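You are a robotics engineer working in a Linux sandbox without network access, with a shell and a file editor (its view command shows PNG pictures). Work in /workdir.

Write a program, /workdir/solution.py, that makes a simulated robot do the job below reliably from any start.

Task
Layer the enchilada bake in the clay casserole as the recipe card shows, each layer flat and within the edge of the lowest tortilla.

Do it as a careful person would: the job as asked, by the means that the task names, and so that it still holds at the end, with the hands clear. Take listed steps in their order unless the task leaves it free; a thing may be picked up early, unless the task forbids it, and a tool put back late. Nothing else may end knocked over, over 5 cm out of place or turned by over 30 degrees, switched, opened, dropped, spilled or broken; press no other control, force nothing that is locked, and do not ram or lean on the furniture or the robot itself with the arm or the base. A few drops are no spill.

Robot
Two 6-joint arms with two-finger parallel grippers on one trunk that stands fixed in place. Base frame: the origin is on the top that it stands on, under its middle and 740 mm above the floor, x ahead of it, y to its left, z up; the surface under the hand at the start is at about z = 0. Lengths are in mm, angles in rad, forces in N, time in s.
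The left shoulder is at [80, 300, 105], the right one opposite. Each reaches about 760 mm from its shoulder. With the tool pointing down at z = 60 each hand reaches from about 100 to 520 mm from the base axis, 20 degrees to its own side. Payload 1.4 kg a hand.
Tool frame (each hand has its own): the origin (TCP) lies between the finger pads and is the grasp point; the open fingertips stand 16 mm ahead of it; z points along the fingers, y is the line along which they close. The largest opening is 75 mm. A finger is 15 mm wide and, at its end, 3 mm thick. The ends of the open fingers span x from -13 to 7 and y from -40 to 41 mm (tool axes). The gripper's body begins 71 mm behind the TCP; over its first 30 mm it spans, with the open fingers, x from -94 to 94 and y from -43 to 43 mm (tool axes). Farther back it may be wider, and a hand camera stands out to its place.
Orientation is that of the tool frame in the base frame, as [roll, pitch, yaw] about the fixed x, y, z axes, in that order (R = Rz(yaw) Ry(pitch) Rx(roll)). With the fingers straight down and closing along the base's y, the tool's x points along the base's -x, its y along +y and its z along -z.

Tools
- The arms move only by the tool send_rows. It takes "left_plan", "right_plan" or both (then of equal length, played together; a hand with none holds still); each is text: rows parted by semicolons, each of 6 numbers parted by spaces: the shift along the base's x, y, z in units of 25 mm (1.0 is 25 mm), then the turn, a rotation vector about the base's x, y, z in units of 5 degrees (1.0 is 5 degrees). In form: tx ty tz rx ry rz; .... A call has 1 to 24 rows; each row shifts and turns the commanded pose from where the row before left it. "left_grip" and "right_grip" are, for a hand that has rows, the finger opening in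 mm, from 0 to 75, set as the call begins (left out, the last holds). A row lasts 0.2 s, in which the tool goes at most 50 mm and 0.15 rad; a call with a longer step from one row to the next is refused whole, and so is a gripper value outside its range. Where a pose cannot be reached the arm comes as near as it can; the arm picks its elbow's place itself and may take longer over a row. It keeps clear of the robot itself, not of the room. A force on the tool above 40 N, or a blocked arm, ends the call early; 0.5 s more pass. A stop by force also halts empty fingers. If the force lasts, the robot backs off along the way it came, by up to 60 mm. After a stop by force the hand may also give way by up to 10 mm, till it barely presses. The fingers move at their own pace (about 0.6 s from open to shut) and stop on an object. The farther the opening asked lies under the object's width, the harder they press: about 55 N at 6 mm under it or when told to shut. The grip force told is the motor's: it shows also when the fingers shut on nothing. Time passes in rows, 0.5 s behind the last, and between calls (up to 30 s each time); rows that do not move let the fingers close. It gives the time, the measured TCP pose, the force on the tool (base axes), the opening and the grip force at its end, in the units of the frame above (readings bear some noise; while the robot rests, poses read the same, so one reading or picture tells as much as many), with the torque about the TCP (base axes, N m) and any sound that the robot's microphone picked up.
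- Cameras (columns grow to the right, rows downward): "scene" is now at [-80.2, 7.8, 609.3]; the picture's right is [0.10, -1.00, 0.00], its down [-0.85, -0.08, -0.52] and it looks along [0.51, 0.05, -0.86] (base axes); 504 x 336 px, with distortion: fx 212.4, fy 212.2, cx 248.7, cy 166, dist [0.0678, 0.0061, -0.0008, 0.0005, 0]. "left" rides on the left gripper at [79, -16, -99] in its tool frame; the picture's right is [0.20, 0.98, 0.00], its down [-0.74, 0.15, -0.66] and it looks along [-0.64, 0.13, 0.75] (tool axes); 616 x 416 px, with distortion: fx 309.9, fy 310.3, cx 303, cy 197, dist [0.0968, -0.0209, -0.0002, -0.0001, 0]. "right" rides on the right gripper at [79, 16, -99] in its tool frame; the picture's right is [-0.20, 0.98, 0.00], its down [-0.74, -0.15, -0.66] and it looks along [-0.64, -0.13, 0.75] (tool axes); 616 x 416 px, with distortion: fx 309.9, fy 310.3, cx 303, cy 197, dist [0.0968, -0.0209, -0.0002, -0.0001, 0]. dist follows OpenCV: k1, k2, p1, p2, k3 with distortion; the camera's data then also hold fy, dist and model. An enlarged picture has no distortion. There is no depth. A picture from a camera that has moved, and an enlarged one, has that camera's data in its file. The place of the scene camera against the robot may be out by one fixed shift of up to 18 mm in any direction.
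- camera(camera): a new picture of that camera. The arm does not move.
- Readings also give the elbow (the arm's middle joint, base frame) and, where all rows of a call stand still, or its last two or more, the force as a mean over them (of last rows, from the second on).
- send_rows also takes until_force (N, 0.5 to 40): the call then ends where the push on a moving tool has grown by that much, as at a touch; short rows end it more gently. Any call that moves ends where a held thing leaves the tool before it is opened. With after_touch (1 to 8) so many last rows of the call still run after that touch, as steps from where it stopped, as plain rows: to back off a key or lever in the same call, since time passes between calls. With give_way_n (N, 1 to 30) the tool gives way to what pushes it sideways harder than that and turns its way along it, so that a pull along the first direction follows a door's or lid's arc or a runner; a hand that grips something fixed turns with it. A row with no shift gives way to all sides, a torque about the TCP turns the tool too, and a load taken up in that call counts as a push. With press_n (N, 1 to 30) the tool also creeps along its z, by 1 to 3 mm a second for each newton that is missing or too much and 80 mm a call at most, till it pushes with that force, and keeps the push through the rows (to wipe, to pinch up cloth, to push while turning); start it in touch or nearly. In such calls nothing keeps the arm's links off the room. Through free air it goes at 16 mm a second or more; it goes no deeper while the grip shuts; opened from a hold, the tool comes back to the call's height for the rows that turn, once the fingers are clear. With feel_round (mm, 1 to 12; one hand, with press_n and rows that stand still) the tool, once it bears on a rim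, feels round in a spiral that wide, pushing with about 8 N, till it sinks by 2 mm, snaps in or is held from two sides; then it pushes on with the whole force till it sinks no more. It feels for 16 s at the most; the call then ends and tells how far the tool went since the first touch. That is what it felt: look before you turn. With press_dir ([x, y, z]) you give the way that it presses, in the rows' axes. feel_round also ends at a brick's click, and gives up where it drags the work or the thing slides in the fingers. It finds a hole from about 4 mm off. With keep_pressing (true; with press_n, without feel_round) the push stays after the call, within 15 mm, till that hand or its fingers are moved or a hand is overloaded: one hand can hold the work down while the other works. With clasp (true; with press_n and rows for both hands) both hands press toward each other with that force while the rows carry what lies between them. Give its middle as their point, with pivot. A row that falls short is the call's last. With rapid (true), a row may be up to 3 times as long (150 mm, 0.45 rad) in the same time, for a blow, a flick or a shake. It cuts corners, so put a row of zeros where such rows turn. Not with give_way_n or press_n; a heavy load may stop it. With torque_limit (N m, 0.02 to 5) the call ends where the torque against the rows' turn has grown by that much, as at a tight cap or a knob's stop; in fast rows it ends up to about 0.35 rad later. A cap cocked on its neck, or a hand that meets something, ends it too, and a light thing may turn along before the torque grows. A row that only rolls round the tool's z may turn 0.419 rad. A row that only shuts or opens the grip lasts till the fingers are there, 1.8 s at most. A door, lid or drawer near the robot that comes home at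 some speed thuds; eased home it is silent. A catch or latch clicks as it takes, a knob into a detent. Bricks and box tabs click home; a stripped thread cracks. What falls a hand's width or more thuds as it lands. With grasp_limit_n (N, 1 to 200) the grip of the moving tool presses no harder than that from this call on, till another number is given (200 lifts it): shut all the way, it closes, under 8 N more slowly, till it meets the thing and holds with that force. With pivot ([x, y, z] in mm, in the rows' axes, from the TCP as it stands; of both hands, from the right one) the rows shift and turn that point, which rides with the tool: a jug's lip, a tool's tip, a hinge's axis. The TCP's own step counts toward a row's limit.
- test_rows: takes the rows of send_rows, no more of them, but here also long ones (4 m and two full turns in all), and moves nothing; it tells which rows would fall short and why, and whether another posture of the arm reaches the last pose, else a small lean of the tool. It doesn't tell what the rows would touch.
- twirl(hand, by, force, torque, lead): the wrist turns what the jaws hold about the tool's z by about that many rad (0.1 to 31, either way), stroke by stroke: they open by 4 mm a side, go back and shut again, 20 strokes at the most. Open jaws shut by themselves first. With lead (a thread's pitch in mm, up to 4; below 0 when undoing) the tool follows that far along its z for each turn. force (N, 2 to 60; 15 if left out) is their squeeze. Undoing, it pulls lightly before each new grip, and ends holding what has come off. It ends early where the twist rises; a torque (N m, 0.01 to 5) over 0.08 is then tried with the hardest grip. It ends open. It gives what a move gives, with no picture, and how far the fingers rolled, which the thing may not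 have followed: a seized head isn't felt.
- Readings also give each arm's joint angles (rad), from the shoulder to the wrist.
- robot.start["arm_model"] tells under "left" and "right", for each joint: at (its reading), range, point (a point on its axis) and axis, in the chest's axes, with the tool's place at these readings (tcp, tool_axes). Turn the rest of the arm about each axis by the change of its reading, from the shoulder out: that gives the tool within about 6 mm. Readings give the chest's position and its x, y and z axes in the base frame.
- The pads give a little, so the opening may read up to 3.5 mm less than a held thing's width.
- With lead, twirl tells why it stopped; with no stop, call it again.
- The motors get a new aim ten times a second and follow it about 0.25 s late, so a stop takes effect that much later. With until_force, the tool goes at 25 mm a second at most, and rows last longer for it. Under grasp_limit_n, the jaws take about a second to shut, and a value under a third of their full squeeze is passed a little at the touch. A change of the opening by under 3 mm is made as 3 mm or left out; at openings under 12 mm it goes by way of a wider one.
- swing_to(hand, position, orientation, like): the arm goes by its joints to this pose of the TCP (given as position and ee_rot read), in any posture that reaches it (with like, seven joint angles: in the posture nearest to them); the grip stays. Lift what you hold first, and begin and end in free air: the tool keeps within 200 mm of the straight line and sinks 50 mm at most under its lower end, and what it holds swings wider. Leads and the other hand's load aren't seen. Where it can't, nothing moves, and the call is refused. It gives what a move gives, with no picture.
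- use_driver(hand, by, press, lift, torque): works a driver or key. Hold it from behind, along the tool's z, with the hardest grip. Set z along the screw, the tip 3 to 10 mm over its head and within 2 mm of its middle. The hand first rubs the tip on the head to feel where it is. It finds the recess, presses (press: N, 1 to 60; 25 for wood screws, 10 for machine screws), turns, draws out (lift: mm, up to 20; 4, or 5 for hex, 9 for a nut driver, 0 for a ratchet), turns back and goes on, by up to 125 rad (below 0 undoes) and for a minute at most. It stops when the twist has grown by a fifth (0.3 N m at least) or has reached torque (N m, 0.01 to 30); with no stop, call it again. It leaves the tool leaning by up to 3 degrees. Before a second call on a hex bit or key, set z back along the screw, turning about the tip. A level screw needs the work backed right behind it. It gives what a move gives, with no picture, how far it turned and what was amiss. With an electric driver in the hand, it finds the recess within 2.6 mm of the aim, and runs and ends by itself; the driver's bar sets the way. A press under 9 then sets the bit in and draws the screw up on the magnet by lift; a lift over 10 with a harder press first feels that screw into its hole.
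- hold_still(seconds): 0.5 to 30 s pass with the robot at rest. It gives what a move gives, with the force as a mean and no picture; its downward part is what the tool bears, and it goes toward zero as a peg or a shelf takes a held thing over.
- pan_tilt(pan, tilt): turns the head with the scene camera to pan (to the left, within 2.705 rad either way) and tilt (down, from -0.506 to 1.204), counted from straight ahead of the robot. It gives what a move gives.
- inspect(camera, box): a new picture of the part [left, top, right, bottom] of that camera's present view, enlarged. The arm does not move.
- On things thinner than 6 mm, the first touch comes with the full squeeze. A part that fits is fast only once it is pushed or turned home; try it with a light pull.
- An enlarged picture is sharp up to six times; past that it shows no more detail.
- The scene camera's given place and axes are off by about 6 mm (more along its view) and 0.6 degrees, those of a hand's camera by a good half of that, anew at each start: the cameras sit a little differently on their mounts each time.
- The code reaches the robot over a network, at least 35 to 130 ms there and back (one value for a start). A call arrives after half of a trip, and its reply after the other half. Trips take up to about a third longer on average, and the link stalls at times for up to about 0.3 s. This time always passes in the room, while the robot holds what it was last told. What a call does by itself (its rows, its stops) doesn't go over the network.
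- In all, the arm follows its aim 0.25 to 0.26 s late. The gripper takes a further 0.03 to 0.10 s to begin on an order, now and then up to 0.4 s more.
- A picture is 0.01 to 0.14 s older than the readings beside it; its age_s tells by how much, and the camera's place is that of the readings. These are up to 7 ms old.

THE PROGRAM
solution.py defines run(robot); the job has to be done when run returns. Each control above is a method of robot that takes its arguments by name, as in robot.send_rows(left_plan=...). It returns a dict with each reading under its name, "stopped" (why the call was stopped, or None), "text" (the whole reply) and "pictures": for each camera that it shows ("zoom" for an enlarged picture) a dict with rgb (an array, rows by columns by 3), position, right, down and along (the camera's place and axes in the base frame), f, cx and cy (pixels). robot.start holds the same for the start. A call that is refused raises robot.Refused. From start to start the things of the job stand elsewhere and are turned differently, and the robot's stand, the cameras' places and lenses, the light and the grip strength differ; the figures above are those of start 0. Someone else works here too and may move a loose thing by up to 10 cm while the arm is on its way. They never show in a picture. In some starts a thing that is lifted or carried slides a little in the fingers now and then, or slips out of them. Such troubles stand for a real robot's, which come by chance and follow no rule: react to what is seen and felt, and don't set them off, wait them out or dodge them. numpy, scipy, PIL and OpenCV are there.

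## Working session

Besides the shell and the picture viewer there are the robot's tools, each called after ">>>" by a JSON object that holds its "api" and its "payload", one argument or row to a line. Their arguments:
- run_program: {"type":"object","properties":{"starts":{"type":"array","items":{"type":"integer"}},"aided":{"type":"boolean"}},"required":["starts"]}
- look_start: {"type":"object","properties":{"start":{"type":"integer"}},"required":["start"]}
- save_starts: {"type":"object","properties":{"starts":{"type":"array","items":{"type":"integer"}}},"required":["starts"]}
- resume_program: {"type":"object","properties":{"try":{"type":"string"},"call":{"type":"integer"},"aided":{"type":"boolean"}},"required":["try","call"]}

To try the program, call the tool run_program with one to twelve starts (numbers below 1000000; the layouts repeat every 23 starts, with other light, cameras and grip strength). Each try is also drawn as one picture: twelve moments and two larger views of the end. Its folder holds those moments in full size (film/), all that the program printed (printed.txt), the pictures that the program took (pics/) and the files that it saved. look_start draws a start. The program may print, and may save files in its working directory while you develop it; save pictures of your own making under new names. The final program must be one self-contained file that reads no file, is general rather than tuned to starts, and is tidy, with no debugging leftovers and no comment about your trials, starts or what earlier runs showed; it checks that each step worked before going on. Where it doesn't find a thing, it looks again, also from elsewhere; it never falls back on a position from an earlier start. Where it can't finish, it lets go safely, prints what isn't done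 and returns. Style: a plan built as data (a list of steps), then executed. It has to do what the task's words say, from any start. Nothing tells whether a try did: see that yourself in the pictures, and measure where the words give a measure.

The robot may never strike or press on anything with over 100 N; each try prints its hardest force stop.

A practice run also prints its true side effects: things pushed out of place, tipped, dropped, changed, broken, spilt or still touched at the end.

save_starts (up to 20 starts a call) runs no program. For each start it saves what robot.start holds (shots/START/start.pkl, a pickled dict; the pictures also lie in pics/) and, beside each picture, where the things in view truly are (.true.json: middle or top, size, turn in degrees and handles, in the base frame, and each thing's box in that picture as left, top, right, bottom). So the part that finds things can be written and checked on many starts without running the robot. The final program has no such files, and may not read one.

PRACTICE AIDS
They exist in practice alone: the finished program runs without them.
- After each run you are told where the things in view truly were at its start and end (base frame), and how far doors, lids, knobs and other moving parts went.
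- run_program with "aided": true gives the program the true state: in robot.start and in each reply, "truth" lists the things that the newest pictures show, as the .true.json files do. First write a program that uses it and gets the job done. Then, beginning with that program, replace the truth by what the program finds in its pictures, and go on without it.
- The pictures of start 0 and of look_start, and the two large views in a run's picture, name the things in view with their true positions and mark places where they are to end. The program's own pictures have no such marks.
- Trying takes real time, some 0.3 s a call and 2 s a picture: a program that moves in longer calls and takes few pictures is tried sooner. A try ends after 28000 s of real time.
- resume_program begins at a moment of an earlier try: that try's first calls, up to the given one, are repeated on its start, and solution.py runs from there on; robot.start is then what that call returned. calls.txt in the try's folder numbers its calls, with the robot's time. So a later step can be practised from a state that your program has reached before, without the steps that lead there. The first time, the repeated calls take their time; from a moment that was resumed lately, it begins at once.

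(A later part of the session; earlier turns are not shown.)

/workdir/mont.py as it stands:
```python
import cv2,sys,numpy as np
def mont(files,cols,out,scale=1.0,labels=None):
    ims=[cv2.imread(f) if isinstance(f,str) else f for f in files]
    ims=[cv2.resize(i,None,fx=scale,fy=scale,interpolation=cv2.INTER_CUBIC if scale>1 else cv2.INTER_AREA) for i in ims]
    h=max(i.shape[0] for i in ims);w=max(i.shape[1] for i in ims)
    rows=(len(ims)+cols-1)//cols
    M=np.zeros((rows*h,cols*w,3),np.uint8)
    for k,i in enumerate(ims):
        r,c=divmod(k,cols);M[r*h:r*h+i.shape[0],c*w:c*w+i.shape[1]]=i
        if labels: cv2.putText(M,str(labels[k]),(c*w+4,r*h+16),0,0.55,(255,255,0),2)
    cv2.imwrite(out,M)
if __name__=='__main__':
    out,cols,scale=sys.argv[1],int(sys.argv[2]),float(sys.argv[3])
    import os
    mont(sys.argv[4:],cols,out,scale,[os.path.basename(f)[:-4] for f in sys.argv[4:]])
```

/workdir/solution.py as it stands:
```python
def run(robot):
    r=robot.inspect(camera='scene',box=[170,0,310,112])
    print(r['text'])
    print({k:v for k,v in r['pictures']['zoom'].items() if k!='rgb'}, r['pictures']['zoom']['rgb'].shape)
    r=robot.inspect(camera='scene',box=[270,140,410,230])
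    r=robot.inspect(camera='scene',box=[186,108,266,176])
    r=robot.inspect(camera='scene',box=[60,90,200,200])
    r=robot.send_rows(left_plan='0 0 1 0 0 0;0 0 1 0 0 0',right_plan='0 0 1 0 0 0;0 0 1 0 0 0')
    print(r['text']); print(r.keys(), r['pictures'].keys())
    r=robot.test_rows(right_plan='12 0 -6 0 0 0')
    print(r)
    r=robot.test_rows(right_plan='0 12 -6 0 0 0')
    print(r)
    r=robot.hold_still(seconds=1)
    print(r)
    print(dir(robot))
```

```bash
cd /workdir; ls -R runs/004_start0; cat runs/004_start0/printed.txt | head -60; cat runs/004_start0/calls.txt; python3 mont.py tmp/m0.png 2 1.3 runs/004_start0/pics/*zoom*.png
```

```text
runs/004_start0:
calls.txt
film
film.png
pics
printed.txt
solution.py

runs/004_start0/film:
00_0s.png
01_0s.png
02_0s.png
03_0s.png
04_0s.png
05_0s.png
06_3s.png
07_3s.png
08_3s.png
09_3s.png
10_3s.png
11_3s.png

runs/004_start0/pics:
000_left.json
000_left.png
000_right.json
000_right.png
000_scene.json
000_scene.png
001_zoom.json
001_zoom.png
002_zoom.json
002_zoom.png
003_zoom.json
003_zoom.png
004_zoom.json
004_zoom.png
3.13 times; it has an f, cx and cy of its own
{'position': array([-80.2,   7.8, 609.3]), 'right': array([ 0.0971, -0.9953,  0.    ]), 'down': array([-0.8524, -0.0832, -0.5162]), 'along': array([ 0.5137,  0.0501, -0.8565]), 'f': 663.9, 'cx': 278.5, 'cy': 498.2, 'age_s': 0.033} (332, 504, 3)
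time: 1.3
left_position: [405.0, 294.2, 150.5]
left_ee_rot: [-3.131, 0.033, -3.14]
left_wrist_force: [-6.3, -0.5, -2.9]
left_ft_torque: [-0.03, -0.28, 0.04]
left_gripper_width: 75.1
left_gripper_force: 0.2
left_joint angles: [0.01, 0.443, 0.0, 1.175, 1.491, 1.56, 0.012]
left_elbow: [193.0, 298.8, 343.9]
left hand out of reach, approached as far as the arm can: row 2 (row 2: joint 4 at its end (1 is at the shoulder); short by 7.0 mm and 0.0 rad)
right_position: [396.3, -295.0, 145.9]
right_ee_rot: [3.135, -0.023, -3.141]
right_wrist_force: [-4.8, 0.1, -2.4]
right_ft_torque: [-0.02, -0.05, 0.01]
right_gripper_width: 75.1
right_gripper_force: 0.1
right_joint angles: [0.009, 0.461, 0.0, 1.176, 1.527, 1.562, 0.01]
right_elbow: [197.0, -298.9, 340.9]
right hand out of reach, approached as far as the arm can: row 2 (row 2: joint 4 at its end (1 is at the shoulder); short by 23.0 mm and 0.0 rad)
left joints allow a turn about the tool's z of: [2.094, -2.094]
right joints allow a turn about the tool's z of: [2.094, -2.094]
chest position: [0.1, -0.1, 105.2]
chest axes: [[1.0, 0.0, 0.0], [0.0, 1.0, 0.0], [0.0, 0.0, 1.0]]
head pan, tilt: [0.098, 1.028]
dict_keys(['stopped', 'text', 'time', 'left_position', 'left_ee_rot', 'left_wrist_force', 'left_ft_torque', 'left_gripper_width', 'left_gripper_force', 'left_joint angles', 'left_elbow', 'left hand out of reach, approached as far as the arm can', 'right_position', 'right_ee_rot', 'right_wrist_force', 'right_ft_torque', 'right_gripper_width', 'right_gripper_force', 'right_joint angles', 'right_elbow', 'right hand out of reach, approached as far as the arm can', "left joints allow a turn about the tool's z of", "right joints allow a turn about the tool's z of", 'chest position', 'chest axes', 'head pan, tilt', 'pictures']) dict_keys([])
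{'stopped': None, 'text': 'right hand would fall short: row 1 (row 1: joint 4 at its end (1 is at the shoulder); short by 300.0 mm and 0.0 rad; no clear posture reaches the last pose from here)', 'right hand would fall short': 'row 1 (row 1: joint 4 at its end (1 is at the shoulder); short by 300.0 mm and 0.0 rad; no clear posture reaches the last pose from here)', 'pictures': {}}
{'stopped': None, 'text': 'every row is in reach', 'every row is in reach': '', 'pictures': {}}
{'stopped': None, 'text': 'time: 3.1\nleft_position: [405.1, 294.2, 150.5]\nleft_ee_rot: [-3.131, 0.035, -3.14]\nleft_wrist_force: [-4.1, 0.1, -3.3]\nleft_mean force: [-4.83, -0.04, -2.62]\nleft_ft_torque: [-0.02, -0.23, -0.01]\nleft_gripper_width: 75.1\nleft_gripper_force: 0.0\nleft_joint angles: [0.01, 0.443, 0.0, 1.175, 1.491, 1.56, 0.012]\nleft_elbow: [193.0, 298.8, 343.9]\nright_position: [396.4, -295.0, 145.9]\nright_ee_rot: [3.135, -0.023, -3.141]\nright_wrist_force: [-4.8, -0.1, -2.5]\nright_mean force: [-4.16, 0.13, -2.04]\nright_ft_torque: [0.03, -0.04, 0.0]\nright_gripper_width: 75.1\nright_gripper_force: 0.0\nright_joint angles: [0.009, 0.461, 0.0, 1.176, 1.527, 1.562, 0.01]\nright_elbow: [197.0, -298.9, 340.9]\nchest position: [0.1, -0.1, 105.2]\nchest axes: [[1.0, 0.0, 0.0], [0.0, 1.0, 0.0], [0.0, 0.0, 1.0]]\nhead pan, tilt: [0.098, 1.028]', 'time': 3.1, 'left_position': [405.1, 294.2, 150.5], 'left_ee_rot': [-3.131, 0.035, -3.14], 'left_wrist_force': [-4.1, 0.1, -3.3], 'left_mean force': [-4.83, -0.04, -2.62], 'left_ft_torque': [-0.02, -0.23, -0.01], 'left_gripper_width': 75.1, 'left_gripper_force': 0.0, 'left_joint angles': [0.01, 0.443, 0.0, 1.175, 1.491, 1.56, 0.012], 'left_elbow': [193.0, 298.8, 343.9], 'right_position': [396.4, -295.0, 145.9], 'right_ee_rot': [3.135, -0.023, -3.141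], 'right_wrist_force': [-4.8, -0.1, -2.5], 'right_mean force': [-4.16, 0.13, -2.04], 'right_ft_torque': [0.03, -0.04, 0.0], 'right_gripper_width': 75.1, 'right_gripper_force': 0.0, 'right_joint angles': [0.009, 0.461, 0.0, 1.176, 1.527, 1.562, 0.01], 'right_elbow': [197.0, -298.9, 340.9], 'chest position': [0.1, -0.1, 105.2], 'chest axes': [[1.0, 0.0, 0.0], [0.0, 1.0, 0.0], [0.0, 0.0, 1.0]], 'head pan, tilt': [0.098, 1.028], 'pictures': {}}
['Refused', '__class__', '__delattr__', '__dict__', '__dir__', '__doc__', '__eq__', '__firstlineno__', '__format__', '__ge__', '__getattr__', '__getattribute__', '__getstate__', '__gt__', '__hash__', '__init__', '__init_subclass__', '__le__', '__lt__', '__module__', '__ne__', '__new__', '__reduce__', '__reduce_ex__', '__repr__', '__setattr__', '__sizeof__', '__static_attributes__', '__str__', '__subclasshook__', '__weakref__', '_answer', '_n', 'start']
1 0.1 s inspect
2 0.1 s inspect
3 0.2 s inspect
4 0.3 s inspect
5 1.3 s send_rows
6 1.4 s test_rows
7 1.5 s test_rows
8 3.1 s hold_still
```

View /workdir/tmp/m0.png

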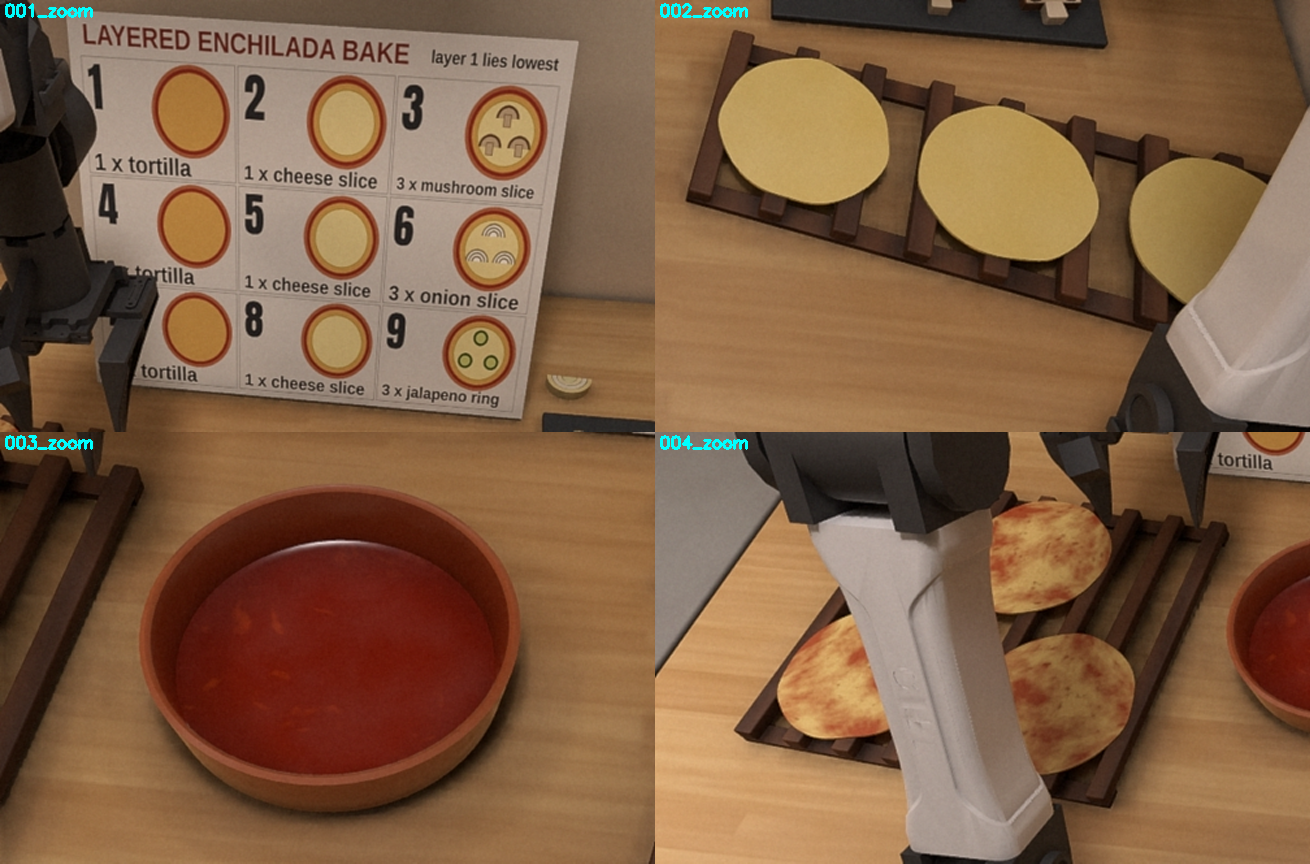

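View /workdir/runs/004_start0/film.png

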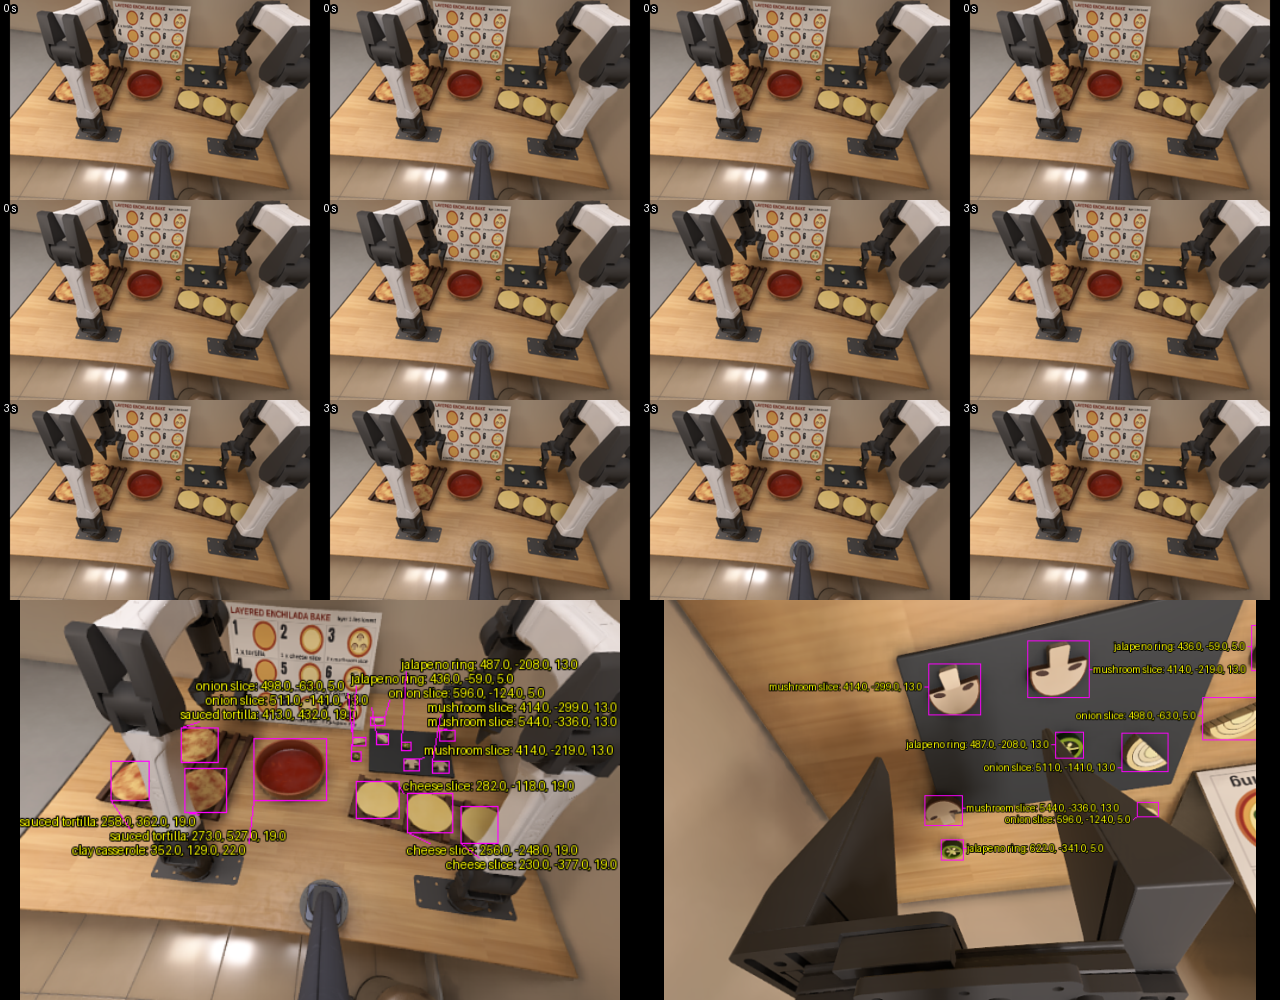

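```bash
cd /workdir; cat > kin.py <<'E'
import numpy as np, pickle
from scipy.spatial.transform import Rotation as Rot
d=pickle.load(open('/workdir/shots/0/start.pkl','rb'))
def rotv(a,t):
    K=np.array([[0,-a[2],a[1]],[a[2],0,-a[0]],[-a[1],a[0],0]])
    return np.eye(3)+np.sin(t)*K+(1-np.cos(t))*K@K
class Arm:
    def __init__(s,m,chest=(0,0,105.)):
        k=[0,1,3,4,5,6]
        s.q0=np.array(m['at'])[k]; s.lim=np.array(m['range'])[k]
        s.P=np.array(m['point'])[k]+chest; a=np.array(m['axis'])[k]; s.A=a/np.linalg.norm(a,axis=1)[:,None]
        s.t=np.array(m['tcp'])+chest; u,_,v=np.linalg.svd(np.array(m['tool_axes'])); s.R=(u@v).T
    def fk(s,q):
        R=np.eye(3);t=np.zeros(3);P=[];A=[]
        for i in range(6):
            P.append(R@s.P[i]+t);A.append(R@s.A[i])
            Q=rotv(s.A[i],q[i]-s.q0[i]); t=t+R@(s.P[i]-Q@s.P[i]); R=R@Q
        return R@s.t+t,R@s.R,np.array(P),np.array(A)
if __name__=='__main__':
    np.set_printoptions(precision=3,suppress=True)
    for h in ['left','right']:
        a=Arm(d['arm_model'][h])
        print(a.fk(a.q0)[1]); print(Rot.from_euler('xyz',d[h+'_ee_rot']).as_matrix())
        for q in ([0,0,0,0,np.pi/2,0],[0,0,np.pi/2,0,np.pi/2,0]):
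            print(*a.fk(q),sep='\n')
    for i in range(0,40,4):
        e=pickle.load(open(f'/workdir/shots/{i}/start.pkl','rb'))
        a=Arm(e['arm_model']['right']); p,R,P,A=a.fk([0,0,np.pi/2,0,np.pi/2,0]); print(p,P[2],P[3],P[4])
        for h in ['left','right']:
          c=e['pictures'][h];R=Rot.from_euler('xyz',e[h+'_ee_rot']).as_matrix()
          print('  ',h,R.T@(c['position']-e[h+'_position']),R.T@c['along'],R.T@c['right'],c['f'],c['cx'],c['cy'],c['dist'],c['rgb'].shape)
E
python3 kin.py
```

```text
[[-1.    -0.003 -0.014]
 [-0.003  1.    -0.01 ]
 [ 0.014 -0.01  -1.   ]]
[[-1.    -0.004 -0.014]
 [-0.004  1.    -0.011]
 [ 0.014 -0.011 -1.   ]]
[ 63.975 299.996 854.313]
[[ 1.  0.  0.]
 [-0.  1. -0.]
 [-0.  0.  1.]]
[[ 60.    300.     64.1  ]
 [ 80.001 299.964 105.   ]
 [ 79.982 299.998 368.974]
 [ 19.941 299.997 613.96 ]
 [-19.598 300.021 688.015]
 [ 19.912 300.048 723.272]]
[[ 0.  0. -1.]
 [ 0.  1.  0.]
 [ 0.  1. -0.]
 [ 0.  1. -0.]
 [-1.  0.  0.]
 [-0.  0. -1.]]
[565.32  299.946 384.982]
[[-0.  0.  1.]
 [-0.  1. -0.]
 [-1. -0. -0.]]
[[ 60.    300.     64.1  ]
 [ 80.001 299.964 105.   ]
 [ 79.982 299.998 368.974]
 [324.968 299.967 429.016]
 [399.023 299.979 468.555]
 [434.28  300.006 429.045]]
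[[ 0.  0. -1.]
 [ 0.  1.  0.]
 [ 0.  1. -0.]
 [ 0.  1. -0.]
 [ 0. -0.  1.]
 [-1.  0.  0.]]
[[-0.999  0.002 -0.034]
 [ 0.001  1.     0.007]
 [ 0.034  0.007 -0.999]]
[[-0.999  0.002 -0.033]
 [ 0.002  1.     0.008]
 [ 0.033  0.008 -0.999]]
[  64.132 -299.987  854.419]
[[ 1. -0.  0.]
 [ 0.  1.  0.]
 [-0. -0.  1.]]
[[  60.    -300.      64.1  ]
 [  80.001 -299.975  105.   ]
 [  80.01  -300.007  369.083]
 [  20.067 -300.026  614.1  ]
 [ -19.436 -299.954  688.119]
 [  20.102 -299.965  723.464]]
[[ 0.  0.  1.]
 [-0.  1.  0.]
 [-0.  1.  0.]
 [-0.  1.  0.]
 [ 1.  0. -0.]
 [ 0.  0.  1.]]
[ 565.346 -299.952  384.961]
[[-0. -0.  1.]
 [-0.  1.  0.]
 [-1. -0. -0.]]
[[  60.    -300.      64.1  ]
 [  80.001 -299.975  105.   ]
 [  80.01  -300.007  369.083]
 [ 325.028 -300.005  429.026]
 [ 399.046 -299.925  468.529]
 [ 434.391 -299.936  428.992]]
[[ 0.  0.  1.]
 [-0.  1.  0.]
 [-0.  1.  0.]
 [-0.  1.  0.]
 [-0. -0. -1.]
 [ 1.  0. -0.]]
[ 565.346 -299.952  384.961] [  80.01  -300.007  369.083] [ 325.028 -300.005  429.026] [ 399.046 -299.925  468.529]
   left [  78.372  -17.984 -100.028] [-0.642  0.133  0.755] [ 0.202  0.979 -0.001] 309.9 303.0 197.0 [ 0.097 -0.021 -0.    -0.     0.   ] (416, 616, 3)
   right [ 79.105  15.424 -98.029] [-0.642 -0.133  0.755] [-0.203  0.979  0.   ] 309.9 303.0 197.0 [ 0.097 -0.021 -0.    -0.     0.   ] (416, 616, 3)
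[ 565.34  -300.05   385.062] [  79.974 -299.981  368.995] [ 324.975 -299.957  429.052] [ 399.025 -300.051  468.586]
   left [  80.721  -15.607 -100.191] [-0.643  0.132  0.755] [0.202 0.979 0.001] 309.9 303.0 197.0 [ 0.097 -0.021 -0.    -0.     0.   ] (416, 616, 3)
   right [ 79.637  16.966 -97.998] [-0.644 -0.135  0.753] [-0.204  0.979  0.001] 309.9 303.0 197.0 [ 0.097 -0.021 -0.    -0.     0.   ] (416, 616, 3)
[ 565.245 -299.996  384.978] [  79.946 -300.008  369.043] [ 324.961 -299.953  428.988] [ 398.919 -300.026  468.504]
   left [  79.865  -14.28  -100.087] [-0.643  0.133  0.754] [ 0.202  0.979 -0.001] 309.9 303.0 197.0 [ 0.097 -0.021 -0.    -0.     0.   ] (416, 616, 3)
   right [ 78.56   17.325 -97.56 ] [-0.643 -0.132  0.754] [-0.203  0.979 -0.002] 309.9 303.0 197.0 [ 0.097 -0.021 -0.    -0.     0.   ] (416, 616, 3)
[ 565.265 -300.02   384.969] [  80.014 -299.933  369.02 ] [ 324.976 -300.037  429.029] [ 398.956 -299.954  468.535]
   left [ 81.166 -16.273 -99.968] [-0.643  0.131  0.755] [0.201 0.98  0.001] 309.9 303.0 197.0 [ 0.097 -0.021 -0.    -0.     0.   ] (416, 616, 3)
   right [ 79.518  16.832 -98.131] [-0.643 -0.135  0.754] [-0.204  0.979  0.001] 309.9 303.0 197.0 [ 0.097 -0.021 -0.    -0.     0.   ] (416, 616, 3)
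[ 565.381 -299.952  385.025] [  80.02 -300.    369.04] [ 325.032 -299.972  429.04 ] [ 399.045 -300.021  468.549]
   left [ 80.839 -16.532 -99.718] [-0.643  0.132  0.755] [0.202 0.979 0.   ] 309.9 303.0 197.0 [ 0.097 -0.021 -0.    -0.     0.   ] (416, 616, 3)
   right [ 79.478  16.82  -98.305] [-0.642 -0.133  0.755] [-0.203  0.979  0.   ] 309.9 303.0 197.0 [ 0.097 -0.021 -0.    -0.     0.   ] (416, 616, 3)
[ 565.229 -300.003  384.923] [  79.921 -299.994  369.039] [ 325.012 -299.992  428.993] [ 398.93  -300.016  468.492]
   left [  80.134  -15.535 -100.029] [-0.644  0.133  0.753] [0.202 0.979 0.   ] 309.9 303.0 197.0 [ 0.097 -0.021 -0.    -0.     0.   ] (416, 616, 3)
   right [ 78.985  17.027 -98.354] [-0.644 -0.134  0.753] [-0.204  0.979  0.001] 309.9 303.0 197.0 [ 0.097 -0.021 -0.    -0.     0.   ] (416, 616, 3)
[ 565.272 -299.952  385.007] [  79.98  -299.965  369.04 ] [ 324.98  -299.999  429.015] [ 398.961 -299.981  468.489]
   left [ 76.763 -16.188 -99.831] [-0.643  0.135  0.754] [ 0.204  0.979 -0.001] 309.9 303.0 197.0 [ 0.097 -0.021 -0.    -0.     0.   ] (416, 616, 3)
   right [ 78.123  15.575 -97.7  ] [-0.644 -0.131  0.754] [-0.201  0.98  -0.001] 309.9 303.0 197.0 [ 0.097 -0.021 -0.    -0.     0.   ] (416, 616, 3)
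[ 565.276 -300.077  385.105] [  80.006 -300.014  368.993] [ 324.995 -299.977  429.079] [ 398.968 -299.984  468.572]
   left [ 81.526 -16.625 -99.238] [-0.643  0.134  0.754] [ 0.203  0.979 -0.001] 309.9 303.0 197.0 [ 0.097 -0.021 -0.    -0.     0.   ] (416, 616, 3)
   right [ 79.412  17.162 -97.137] [-0.643 -0.133  0.754] [-0.203  0.979  0.   ] 309.9 303.0 197.0 [ 0.097 -0.021 -0.    -0.     0.   ] (416, 616, 3)
[ 565.339 -300.014  385.01 ] [  80.051 -299.931  369.038] [ 325.047 -300.018  428.999] [ 398.986 -299.996  468.46 ]
   left [ 77.56  -16.982 -99.527] [-0.643  0.133  0.754] [0.203 0.979 0.001] 309.9 303.0 197.0 [ 0.097 -0.021 -0.    -0.     0.   ] (416, 616, 3)
   right [ 78.641  15.874 -98.151] [-0.644 -0.135  0.753] [-0.204  0.979  0.001] 309.9 303.0 197.0 [ 0.097 -0.021 -0.    -0.     0.   ] (416, 616, 3)
[ 565.277 -300.018  385.022] [  79.995 -300.003  368.999] [ 325.025 -299.924  428.996] [ 399.011 -300.023  468.459]
   left [  77.999  -17.383 -100.239] [-0.643  0.136  0.754] [ 0.204  0.979 -0.002] 309.9 303.0 197.0 [ 0.097 -0.021 -0.    -0.     0.   ] (416, 616, 3)
   right [ 78.544  15.577 -98.491] [-0.643 -0.13   0.755] [-0.202  0.979 -0.003] 309.9 303.0 197.0 [ 0.097 -0.021 -0.    -0.     0.   ] (416, 616, 3)
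```

```bash
cd /workdir; mkdir -p dev; cat > dev/lib0.py <<'E'
import numpy as np, pickle, time, cv2
from scipy.spatial.transform import Rotation as Rot
np.set_printoptions(precision=1,suppress=True,linewidth=160)
SIDE={'left':1.0,'right':-1.0}
LIM=np.array([[-2.583,3.019],[-1.536,2.059],[0.035,3.054],[-1.536,1.536],[0.035,3.107],[-2.059,2.059]])
def rx(t): c,s=np.cos(t),np.sin(t); return np.array([[1,0,0],[0,c,-s],[0,s,c]])
def ry(t): c,s=np.cos(t),np.sin(t); return np.array([[c,0,s],[0,1,0],[-s,0,c]])
def rz(t): c,s=np.cos(t),np.sin(t); return np.array([[c,-s,0],[s,c,0],[0,0,1]])
def fk(hand,q,full=False):
    s=SIDE[hand]
    R0=rz(-s*q[0]); p0=np.array([60,300*s,105.])
    p1=p0+R0@[20,0,0]; R1=R0@ry(q[1]); p2=p1+R1@[0,0,264]
    R2=R1@ry(q[2]-np.pi/2); p3=p2+R2@[245,0,60]
    R3=R2@ry(q[3]); p4=p3+R3@[74,0,0]
    R4=R3@rz(s*(q[4]-np.pi/2)); p=p4+R4@[166.3,0,0]
    R=R4@rx(-s*q[5])@ry(np.pi/2)
    if full: return p,R,np.array([p0,p1,p2,p3,p4,p4]),np.array([[0,0,-s],R0[:,1],R0[:,1],R0[:,1],s*R3[:,2],-s*R4[:,0]])
    return p,R
def ik(hand,p,R):
    s=SIDE[hand]; z=R[:,2]; w=np.asarray(p,float)-166.3*z-[60,300*s,105.]
    yaw=np.arctan2(w[1],w[0]); R0=rz(yaw); zl=R0.T@z
    b=np.arcsin(np.clip(zl[1],-1,1)); f3=np.arctan2(-zl[2],zl[0])
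    u=np.hypot(w[0],w[1])-20-74*np.cos(f3); v=w[2]+74*np.sin(f3)
    l1,l2=264,np.hypot(245,60); d=np.hypot(u,v)
    if d>l1+l2-0.5 or d<40: return None
    a=np.arctan2(u,v)-np.arccos((l1*l1+d*d-l2*l2)/(2*l1*d))
    f2=np.arctan2(-(v-l1*np.cos(a)),u-l1*np.sin(a))+np.arctan2(60,245)
    M=(R0@ry(f3)@rz(b)).T@R@ry(-np.pi/2)
    return np.array([-s*yaw,a,f2-a+np.pi/2,f3-f2,np.pi/2+s*b,-s*np.arctan2(M[2,1],M[1,1])])
def margin(q):
    return -9 if q is None else min((q-LIM[:,0]).min(),(LIM[:,1]-q).min())
def tool(heading,pitch,roll=0.):
    """heading, pitch below level of tool z (deg); roll about z."""
    return rz(np.radians(heading))@ry(np.radians(pitch))@rx(np.radians(roll))@ry(np.pi/2)
LOG=[]
class Rig:
    def __init__(s,robot):
        s.robot=robot; s.r=robot.start
        s.cmd={h:s.pose(h) for h in SIDE}
    def pose(s,h): return np.array(s.r[h+'_position'],float),Rot.from_euler('xyz',s.r[h+'_ee_rot']).as_matrix()
    def q(s,h): return np.array(s.r[h+'_joint angles'])[[0,1,3,4,5,6]]
    def send(s,h,poses,grip=None,**kw):
        for k in range(0,len(poses),24):
            rows=[];p,R=s.cmd[h]
            for p1,R1 in poses[k:k+24]:
                rows.append(' '.join('%.4f'%v for v in np.r_[(p1-p)/25,Rot.from_matrix(R1@R.T).as_rotvec(degrees=True)/5]));p,R=p1,R1
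            a={h+'_plan':';'.join(rows)}
            if grip is not None: a[h+'_grip']=grip
            s.r=s.robot.send_rows(**a,**kw); s.cmd[h]=(p,R)
            for key in s.r:
                if 'reach' in key or 'short' in key: print('  !!',key,s.r[key])
            if s.r['stopped']:
                print('  stopped:',s.r['stopped']); s.cmd[h]=s.pose(h); break
        return s.r
    def line(s,h,p1,R1=None,step=20,turn=0.1,start=None):
        p,R=start or s.cmd[h]; R1=R if R1 is None else R1; p1=np.array(p1,float)
        rv=Rot.from_matrix(R1@R.T).as_rotvec()
        n=max(1,int(np.ceil(max(np.linalg.norm(p1-p)/step,np.linalg.norm(rv)/turn))))
        return [(p+(p1-p)*k/n,Rot.from_rotvec(rv*k/n).as_matrix()@R) for k in range(1,n+1)]
    def go(s,h,p1,R1=None,step=20,turn=0.1,grip=None,**kw):
        L=s.line(h,p1,R1,step,turn)
        m=min(margin(ik(h,*x)) for x in L)
        if m<0: print('  margin',m)
        return s.send(h,L,grip,**kw)
    def swing(s,h,p1,R1,grip=None):
        q0=ik(h,*s.cmd[h]); q1=ik(h,p1,R1); assert margin(q1)>0,(q1,p1)
        for n in range(1,100):
            L=[fk(h,q0+(q1-q0)*k/n) for k in range(n+1)]
            if all(np.linalg.norm(a[0]-b[0])<40 and Rot.from_matrix(a[1]@b[1].T).magnitude()<0.14 for a,b in zip(L,L[1:])): break
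        return s.send(h,L[1:],grip)
    def grip(s,h,w,n=1,**kw): return s.send(h,[s.cmd[h]]*n,w,**kw)
    def show(s,h,tag=''):
        p,R=s.pose(h); pc,Rc=s.cmd[h]
        print(tag,'t',s.r['time'],'p',p,'p-cmd',p-pc,'rot-cmd',Rot.from_matrix(R@Rc.T).as_rotvec(degrees=True),'F',s.r[h+'_wrist_force'],'w',s.r[h+'_gripper_width'],s.r[h+'_gripper_force'])
    def snap(s,cam,tag=''):
        r=s.robot.camera(camera=cam); LOG.append(dict(tag=tag,cam=cam,pic=r['pictures'][cam],truth=r.get('truth'),read={k:v for k,v in s.r.items() if k not in('pictures','truth')},cmd=dict(s.cmd)))
        s.truth=r.get('truth'); return r['pictures'][cam]
    def zoom(s,p,size=260,tag=''):
        c=s.robot.start['pictures']['scene']; v=np.array(p)-c['position']; d=v@c['along']
        x,y=v@c['right']/d,v@c['down']/d; k=1+c['dist'][0]*(x*x+y*y)
        u,w=c['cx']+c['f']*x*k,c['cy']+c['f']*y*k; hw=c['f']*size/d/2
        b=[int(max(0,u-hw)),int(max(0,w-hw*2/3)),int(min(503,u+hw)),int(min(335,w+hw*2/3))]
        r=s.robot.inspect(camera='scene',box=b); s.truth=r.get('truth'); return r['pictures']['zoom']
    def sheets(s,name):
        for t in s.truth or []:
            if name in t['name']: print('   ',{k:v for k,v in t.items() if k not in ('box','corners')})
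def save(): pickle.dump(LOG,open('log.pkl','wb'))
E
python3 - <<'E'
import sys; sys.path.insert(0,'/workdir'); sys.path.insert(0,'/workdir/dev')
from lib0 import *
import kin
rng=np.random.default_rng(0)
for h in SIDE:
    a=kin.Arm(kin.d['arm_model'][h])
    for i in range(4):
        q=a.q0+rng.normal(size=6)*0.4
        p,R,_,_=a.fk(q); p2,R2=fk(h,q)
        print(p-p2,Rot.from_matrix(R@R2.T).magnitude(),np.abs(ik(h,p2,R2)-q).max())
print(tool(0,90))
E
cat > exp.py <<'E'
def run(robot):
    g=Rig(robot); h='left'
    T=[t for t in robot.start['truth'] if 'tortilla' in t['name']]
    c=np.array(max(T,key=lambda t:t['centre'][0])['centre'])
    g.show(h,'start')
    R=tool(0,90)
    t0=time.time()
    g.go(h,c+[0,0,70],R,grip=40); g.show(h,'above')
    for k in range(3):
        g.go(h,g.cmd[h][0]); g.show(h,'still')
    for k in range(5):
        g.go(h,g.cmd[h][0]+[2,2,-2]); g.show(h,'creep')
    g.go(h,c+[0,0,35],R); g.show(h,'low'); g.snap(h)
    g.go(h,c+[0,0,0],R,step=3,until_force=4); g.show(h,'touch'); print(g.r['text'])
    g.zoom(c+[0,0,40],350); g.sheets('tort')
    g.grip(h,0,3); g.show(h,'shut'); g.zoom(c+[0,0,40],350);g.sheets('tort'); g.snap(h)
    g.go(h,g.cmd[h][0]+[0,0,40],step=8); g.show(h,'up'); g.zoom(c+[0,0,40],350);g.sheets('tort')
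    g.go(h,g.cmd[h][0]+[0,0,50],step=8); g.show(h,'up'); g.zoom(c+[0,0,40],350);g.sheets('tort'); g.snap(h)
    print('real',time.time()-t0)
    save()
E
cat dev/lib0.py exp.py > solution.py
```

```text
[-42.   -4.2  12.6] 0.0001509475583773425 2.220446049250313e-16
[-35.8  19.5 -16.6] 0.00017423649984520955 2.220446049250313e-16
[-20.5 -19.  -34. ] 0.00019535745029079581 5.551115123125783e-16
[-25.5  -2.1  35.9] 0.0001586980898745634 6.661338147750939e-16
[-35.8  -9.3 -23.9] 0.00018944235758098883 8.881784197001252e-16
[-37.4  22.9   3.9] 0.00017900729097406536 4.440892098500626e-16
[-6.9 24.7 35.8] 0.00013038113768767552 1.1102230246251565e-16
[-43.4   4.5  -6.3] 0.00020074319590945462 6.661338147750939e-16
[[-1.  0.  0.]
 [ 0.  1.  0.]
 [-0.  0. -1.]]
```

>>> {"api": "run_program", "payload": {
  "starts": [13],
  "aided": true
}}

```text
start 13: the program ran to its end; ended at 18 s after 21 calls; force stops 0; side effects: none; picture: runs/005_start13/film.png
truly, at the start (base frame, mm): sauced tortilla middle [218.0, 320.0, 19.0], its own corners [[266.0, 271.0, 18.0], [267.0, 368.0, 19.0], [170.0, 370.0, 19.0], [169.0, 272.0, 19.0]], 100% lying open; sauced tortilla middle [220.0, 486.0, 19.0], its own corners [[287.0, 469.0, 19.0], [238.0, 552.0, 19.0], [153.0, 504.0, 19.0], [203.0, 419.0, 19.0]], 100% lying open; sauced tortilla middle [367.0, 401.0, 19.0], its own corners [[435.0, 421.0, 19.0], [348.0, 466.0, 19.0], [302.0, 382.0, 19.0], [387.0, 334.0, 19.0]], 100% lying open; cheese slice middle [265.0, -87.0, 19.0], its own corners [[301.0, -130.0, 19.0], [308.0, -52.0, 19.0], [229.0, -44.0, 19.0], [222.0, -123.0, 19.0]], 100% lying open; cheese slice middle [241.0, -350.0, 19.0], its own corners [[298.0, -353.0, 19.0], [243.0, -295.0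, 19.0], [186.0, -348.0, 19.0], [239.0, -407.0, 19.0]], 100% lying open; mushroom slice middle [448.0, -404.0, 5.0], turned -105.0 degrees; mushroom slice middle [414.0, -147.0, 13.0], turned 170.0 degrees; mushroom slice middle [637.0, -171.0, 5.0], turned 121.0 degrees; onion slice middle [576.0, -398.0, 5.0], turned 33.0 degrees; onion slice middle [461.0, 37.0, 5.0], turned -143.0 degrees; onion slice middle [450.0, -275.0, 13.0], turned 152.0 degrees; jalapeno ring middle [505.0, -223.0, 13.0], turned 14.0 degrees; jalapeno ring middle [677.0, -282.0, 5.0], turned 18.0 degrees; jalapeno ring middle [529.0, -337.0, 13.0], turned -104.0 degrees; clay casserole middle [318.0, 118.0, 22.0], turned -90.0 degrees; filling board middle [471.0, -219.0, 4.0], turned -90.0 degrees
truly, at the end (base frame, mm): sauced tortilla middle [218.0, 320.0, 19.0], its own corners [[266.0, 271.0, 18.0], [267.0, 368.0, 19.0], [170.0, 370.0, 19.0], [169.0, 272.0, 19.0]], 100% lying open; sauced tortilla middle [220.0, 486.0, 19.0], its own corners [[287.0, 469.0, 19.0], [238.0, 552.0, 19.0], [153.0, 504.0, 19.0], [203.0, 419.0, 19.0]], 100% lying open; sauced tortilla middle [367.0, 403.0, 19.0], its own corners [[434.0, 422.0, 19.0], [348.0, 468.0, 19.0], [302.0, 384.0, 19.0], [387.0, 336.0, 19.0]], 100% lying open; cheese slice middle [265.0, -87.0, 19.0], its own corners [[301.0, -130.0, 19.0], [308.0, -52.0, 19.0], [229.0, -44.0, 19.0], [222.0, -123.0, 19.0]], 100% lying open; cheese slice middle [253.0, -219.0, 19.0], its own corners [[303.0, -243.0, 19.0], [277.0, -169.0, 19.0], [203.0, -194.0, 19.0], [228.0, -270.0, 19.0]], 100% lying open; cheese slice middle [241.0, -350.0, 19.0], its own corners [[298.0, -353.0, 19.0], [243.0, -295.0, 19.0], [186.0, -348.0, 19.0], [239.0,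 -407.0, 19.0]], 100% lying open; mushroom slice middle [448.0, -404.0, 5.0], turned -105.0 degrees; mushroom slice middle [414.0, -147.0, 13.0], turned 170.0 degrees; mushroom slice middle [637.0, -171.0, 5.0], turned 121.0 degrees; onion slice middle [576.0, -398.0, 5.0], turned 33.0 degrees; onion slice middle [461.0, 37.0, 5.0], turned -143.0 degrees; onion slice middle [450.0, -275.0, 13.0], turned 152.0 degrees; jalapeno ring middle [505.0, -223.0, 13.0], turned 14.0 degrees; jalapeno ring middle [677.0, -282.0, 5.0], turned 18.0 degrees; jalapeno ring middle [529.0, -337.0, 13.0], turned -104.0 degrees; clay casserole middle [318.0, 118.0, 22.0], turned -90.0 degrees
wn_corners': [[287.0, 469.0, 19.0], [238.0, 552.0, 19.0], [153.0, 504.0, 19.0], [203.0, 419.0, 19.0]], 'lies_open': 1.0}
    {'name': 'sauced tortilla', 'centre': [367.0, 401.0, 19.0], 'top_z': 19.0, 'own_corners': [[434.0, 421.0, 19.0], [348.0, 466.0, 19.0], [302.0, 382.0, 19.0], [387.0, 334.0, 19.0]], 'lies_open': 1.0}
shut t 13.9 p [367.6 402.1  36.3] p-cmd [-0.2 -0.3  0. ] rot-cmd [-0.1  0.1  0.1] F [1.2, -0.6, 0.3] w 0.0 38.3
    {'name': 'sauced tortilla', 'centre': [218.0, 320.0, 19.0], 'top_z': 19.0, 'own_corners': [[266.0, 271.0, 18.0], [267.0, 368.0, 19.0], [170.0, 370.0, 19.0], [169.0, 272.0, 19.0]], 'lies_open': 1.0}
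    {'name': 'sauced tortilla', 'centre': [220.0, 486.0, 19.0], 'top_z': 19.0, 'own_corners': [[287.0, 469.0, 19.0], [238.0, 552.0, 19.0], [153.0, 504.0, 19.0], [203.0, 419.0, 19.0]], 'lies_open': 1.0}
    {'name': 'sauced tortilla', 'centre': [367.0, 403.0, 19.0], 'top_z': 19.0, 'own_corners': [[434.0, 422.0, 19.0], [348.0, 468.0, 19.0], [302.0, 384.0, 19.0], [387.0, 336.0, 19.0]], 'lies_open': 1.0}
up t 15.8 p [364.6 400.9  69.8] p-cmd [-3.2 -1.5 -6.5] rot-cmd [-0.4  1.   0. ] F [-1.9, 0.4, -2.7] w 0.0 38.8
    {'name': 'sauced tortilla', 'centre': [218.0, 320.0, 19.0], 'top_z': 19.0, 'own_corners': [[266.0, 271.0, 18.0], [267.0, 368.0, 19.0], [170.0, 370.0, 19.0], [169.0, 272.0, 19.0]], 'lies_open': 1.0}
    {'name': 'sauced tortilla', 'centre': [220.0, 486.0, 19.0], 'top_z': 19.0, 'own_corners': [[287.0, 469.0, 19.0], [238.0, 552.0, 19.0], [153.0, 504.0, 19.0], [203.0, 419.0, 19.0]], 'lies_open': 1.0}
    {'name': 'sauced tortilla', 'centre': [367.0, 403.0, 19.0], 'top_z': 19.0, 'own_corners': [[434.0, 422.0, 19.0], [348.0, 468.0, 19.0], [302.0, 384.0, 19.0], [387.0, 336.0, 19.0]], 'lies_open': 1.0}
up t 18.0 p [366.8 401.2 119.9] p-cmd [-1.  -1.2 -6.4] rot-cmd [-0.3  0.8  0.1] F [-2.9, -0.1, -2.5] w 0.0 38.2
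    {'name': 'sauced tortilla', 'centre': [218.0, 320.0, 19.0], 'top_z': 19.0, 'own_corners': [[266.0, 271.0, 18.0], [267.0, 368.0, 19.0], [170.0, 370.0, 19.0], [169.0, 272.0, 19.0]], 'lies_open': 1.0}
    {'name': 'sauced tortilla', 'centre': [220.0, 486.0, 19.0], 'top_z': 19.0, 'own_corners': [[287.0, 469.0, 19.0], [238.0, 552.0, 19.0], [153.0, 504.0, 19.0], [203.0, 419.0, 19.0]], 'lies_open': 1.0}
    {'name': 'sauced tortilla', 'centre': [367.0, 403.0, 19.0], 'top_z': 19.0, 'own_corners': [[434.0, 422.0, 19.0], [348.0, 468.0, 19.0], [302.0, 384.0, 19.0], [387.0, 336.0, 19.0]], 'lies_open': 1.0}
real 50.132256507873535
```

```bash
cd /workdir; grep -v "{'name" runs/005_start13/printed.txt; ls runs/005_start13/ runs/005_start13/pics; python3 mont.py tmp/m0.png 3 1.0 $(ls runs/005_start13/pics/*.png | grep -v 000_)
```

```text
start t 0.0 p [395.4 295.  106.8] p-cmd [0. 0. 0.] rot-cmd [0. 0. 0.] F [-0.3, -0.3, 0.1] w 75.0 0.1
above t 1.8 p [368.6 397.8  86. ] p-cmd [ 1.6 -3.2 -3. ] rot-cmd [-0.2  0.5 -0.1] F [3.4, -0.2, 0.0] w 40.0 0.1
still t 2.6 p [368.5 397.8  85.9] p-cmd [ 1.5 -3.2 -3.1] rot-cmd [-0.2  0.6  0. ] F [3.3, -0.1, 0.7] w 40.0 0.1
still t 3.5 p [368.4 397.9  85.9] p-cmd [ 1.4 -3.1 -3.1] rot-cmd [-0.2  0.6  0. ] F [4.6, -0.1, 0.9] w 40.0 0.1
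still t 4.3 p [368.4 397.9  85.9] p-cmd [ 1.4 -3.1 -3.1] rot-cmd [-0.2  0.6  0. ] F [3.6, 0.0, 1.7] w 40.0 0.1
creep t 5.1 p [368.5 400.   85.6] p-cmd [-0.5 -3.  -1.4] rot-cmd [-0.2  0.4  0. ] F [2.3, 1.0, 1.0] w 40.0 0.1
creep t 6.0 p [369.2 401.5  85.1] p-cmd [-1.8 -3.5  0.1] rot-cmd [-0.1  0.2 -0. ] F [-1.6, -1.4, -0.6] w 40.0 0.0
creep t 6.8 p [370.3 403.2  83.6] p-cmd [-2.7 -3.8  0.6] rot-cmd [-0.1  0.3 -0. ] F [-4.1, -1.5, -1.5] w 40.0 0.1
creep t 7.6 p [372.2 405.4  81.6] p-cmd [-2.8 -3.6  0.6] rot-cmd [-0.1  0.3 -0. ] F [-5.1, -2.0, -1.8] w 40.0 0.0
creep t 8.5 p [374.1 407.7  79.9] p-cmd [-2.9 -3.3  0.9] rot-cmd [-0.1  0.3 -0. ] F [-5.9, -3.0, -2.0] w 40.0 0.1
low t 9.5 p [368.1 402.2  50.2] p-cmd [ 1.1  1.2 -3.8] rot-cmd [-0.3  0.7  0. ] F [6.6, 2.6, 1.6] w 40.0 0.0
  stopped: stopped in row 8 (left hand): the force on the tool changed by as much as was asked; the commanded pose now lies on the row's line, as far along as the tool got
touch t 12.0 p [367.8 402.4  36.3] p-cmd [0. 0. 0.] rot-cmd [0. 0. 0.] F [2.2, 0.5, 1.6] w 40.0 0.0
time: 12.0
left_position: [367.8, 402.4, 36.3]
left_ee_rot: [-3.14, 0.0, 3.141]
left_wrist_force: [2.2, 0.5, 1.6]
left_ft_torque: [-0.04, 0.02, 0.01]
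left_gripper_width: 40.0
left_gripper_force: 0.0
left_joint angles: [-0.284, 0.407, 0.0, 1.689, 1.047, 1.569, -0.284]
left_elbow: [179.2, 335.1, 347.9]
right_position: [397.6, -295.1, 119.6]
right_ee_rot: [3.133, -0.026, 3.14]
right_wrist_force: [0.8, 0.8, 0.3]
right_ft_torque: [0.01, -0.01, 0.0]
right_gripper_width: 75.0
right_gripper_force: 0.2
right_joint angles: [0.009, 0.457, 0.0, 1.288, 1.424, 1.562, 0.01]
right_elbow: [195.9, -298.9, 342.0]
left joints allow a turn about the tool's z of: [1.745, -2.443]
chest position: [-0.1, -0.1, 105.0]
chest axes: [[1.0, 0.0, 0.0], [0.0, 1.0, 0.0], [0.0, 0.0, 1.0]]
stopped in row 8 (left hand): the force on the tool changed by as much as was asked; the commanded pose now lies on the row's line, as far along as the tool got
shut t 13.9 p [367.6 402.1  36.3] p-cmd [-0.2 -0.3  0. ] rot-cmd [-0.1  0.1  0.1] F [1.2, -0.6, 0.3] w 0.0 38.3
up t 15.8 p [364.6 400.9  69.8] p-cmd [-3.2 -1.5 -6.5] rot-cmd [-0.4  1.   0. ] F [-1.9, 0.4, -2.7] w 0.0 38.8
up t 18.0 p [366.8 401.2 119.9] p-cmd [-1.  -1.2 -6.4] rot-cmd [-0.3  0.8  0.1] F [-2.9, -0.1, -2.5] w 0.0 38.2
real 50.132256507873535
runs/005_start13/:
calls.txt
film
film.png
log.pkl
pics
printed.txt
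solution.py

runs/005_start13/pics:
000_left.json
000_left.png
000_right.json
000_right.png
000_scene.json
000_scene.png
012_left.json
012_left.png
015_zoom.json
015_zoom.png
017_zoom.json
017_zoom.png
018_left.json
018_left.png
020_zoom.json
020_zoom.png
023_zoom.json
023_zoom.png
024_left.json
024_left.png
```

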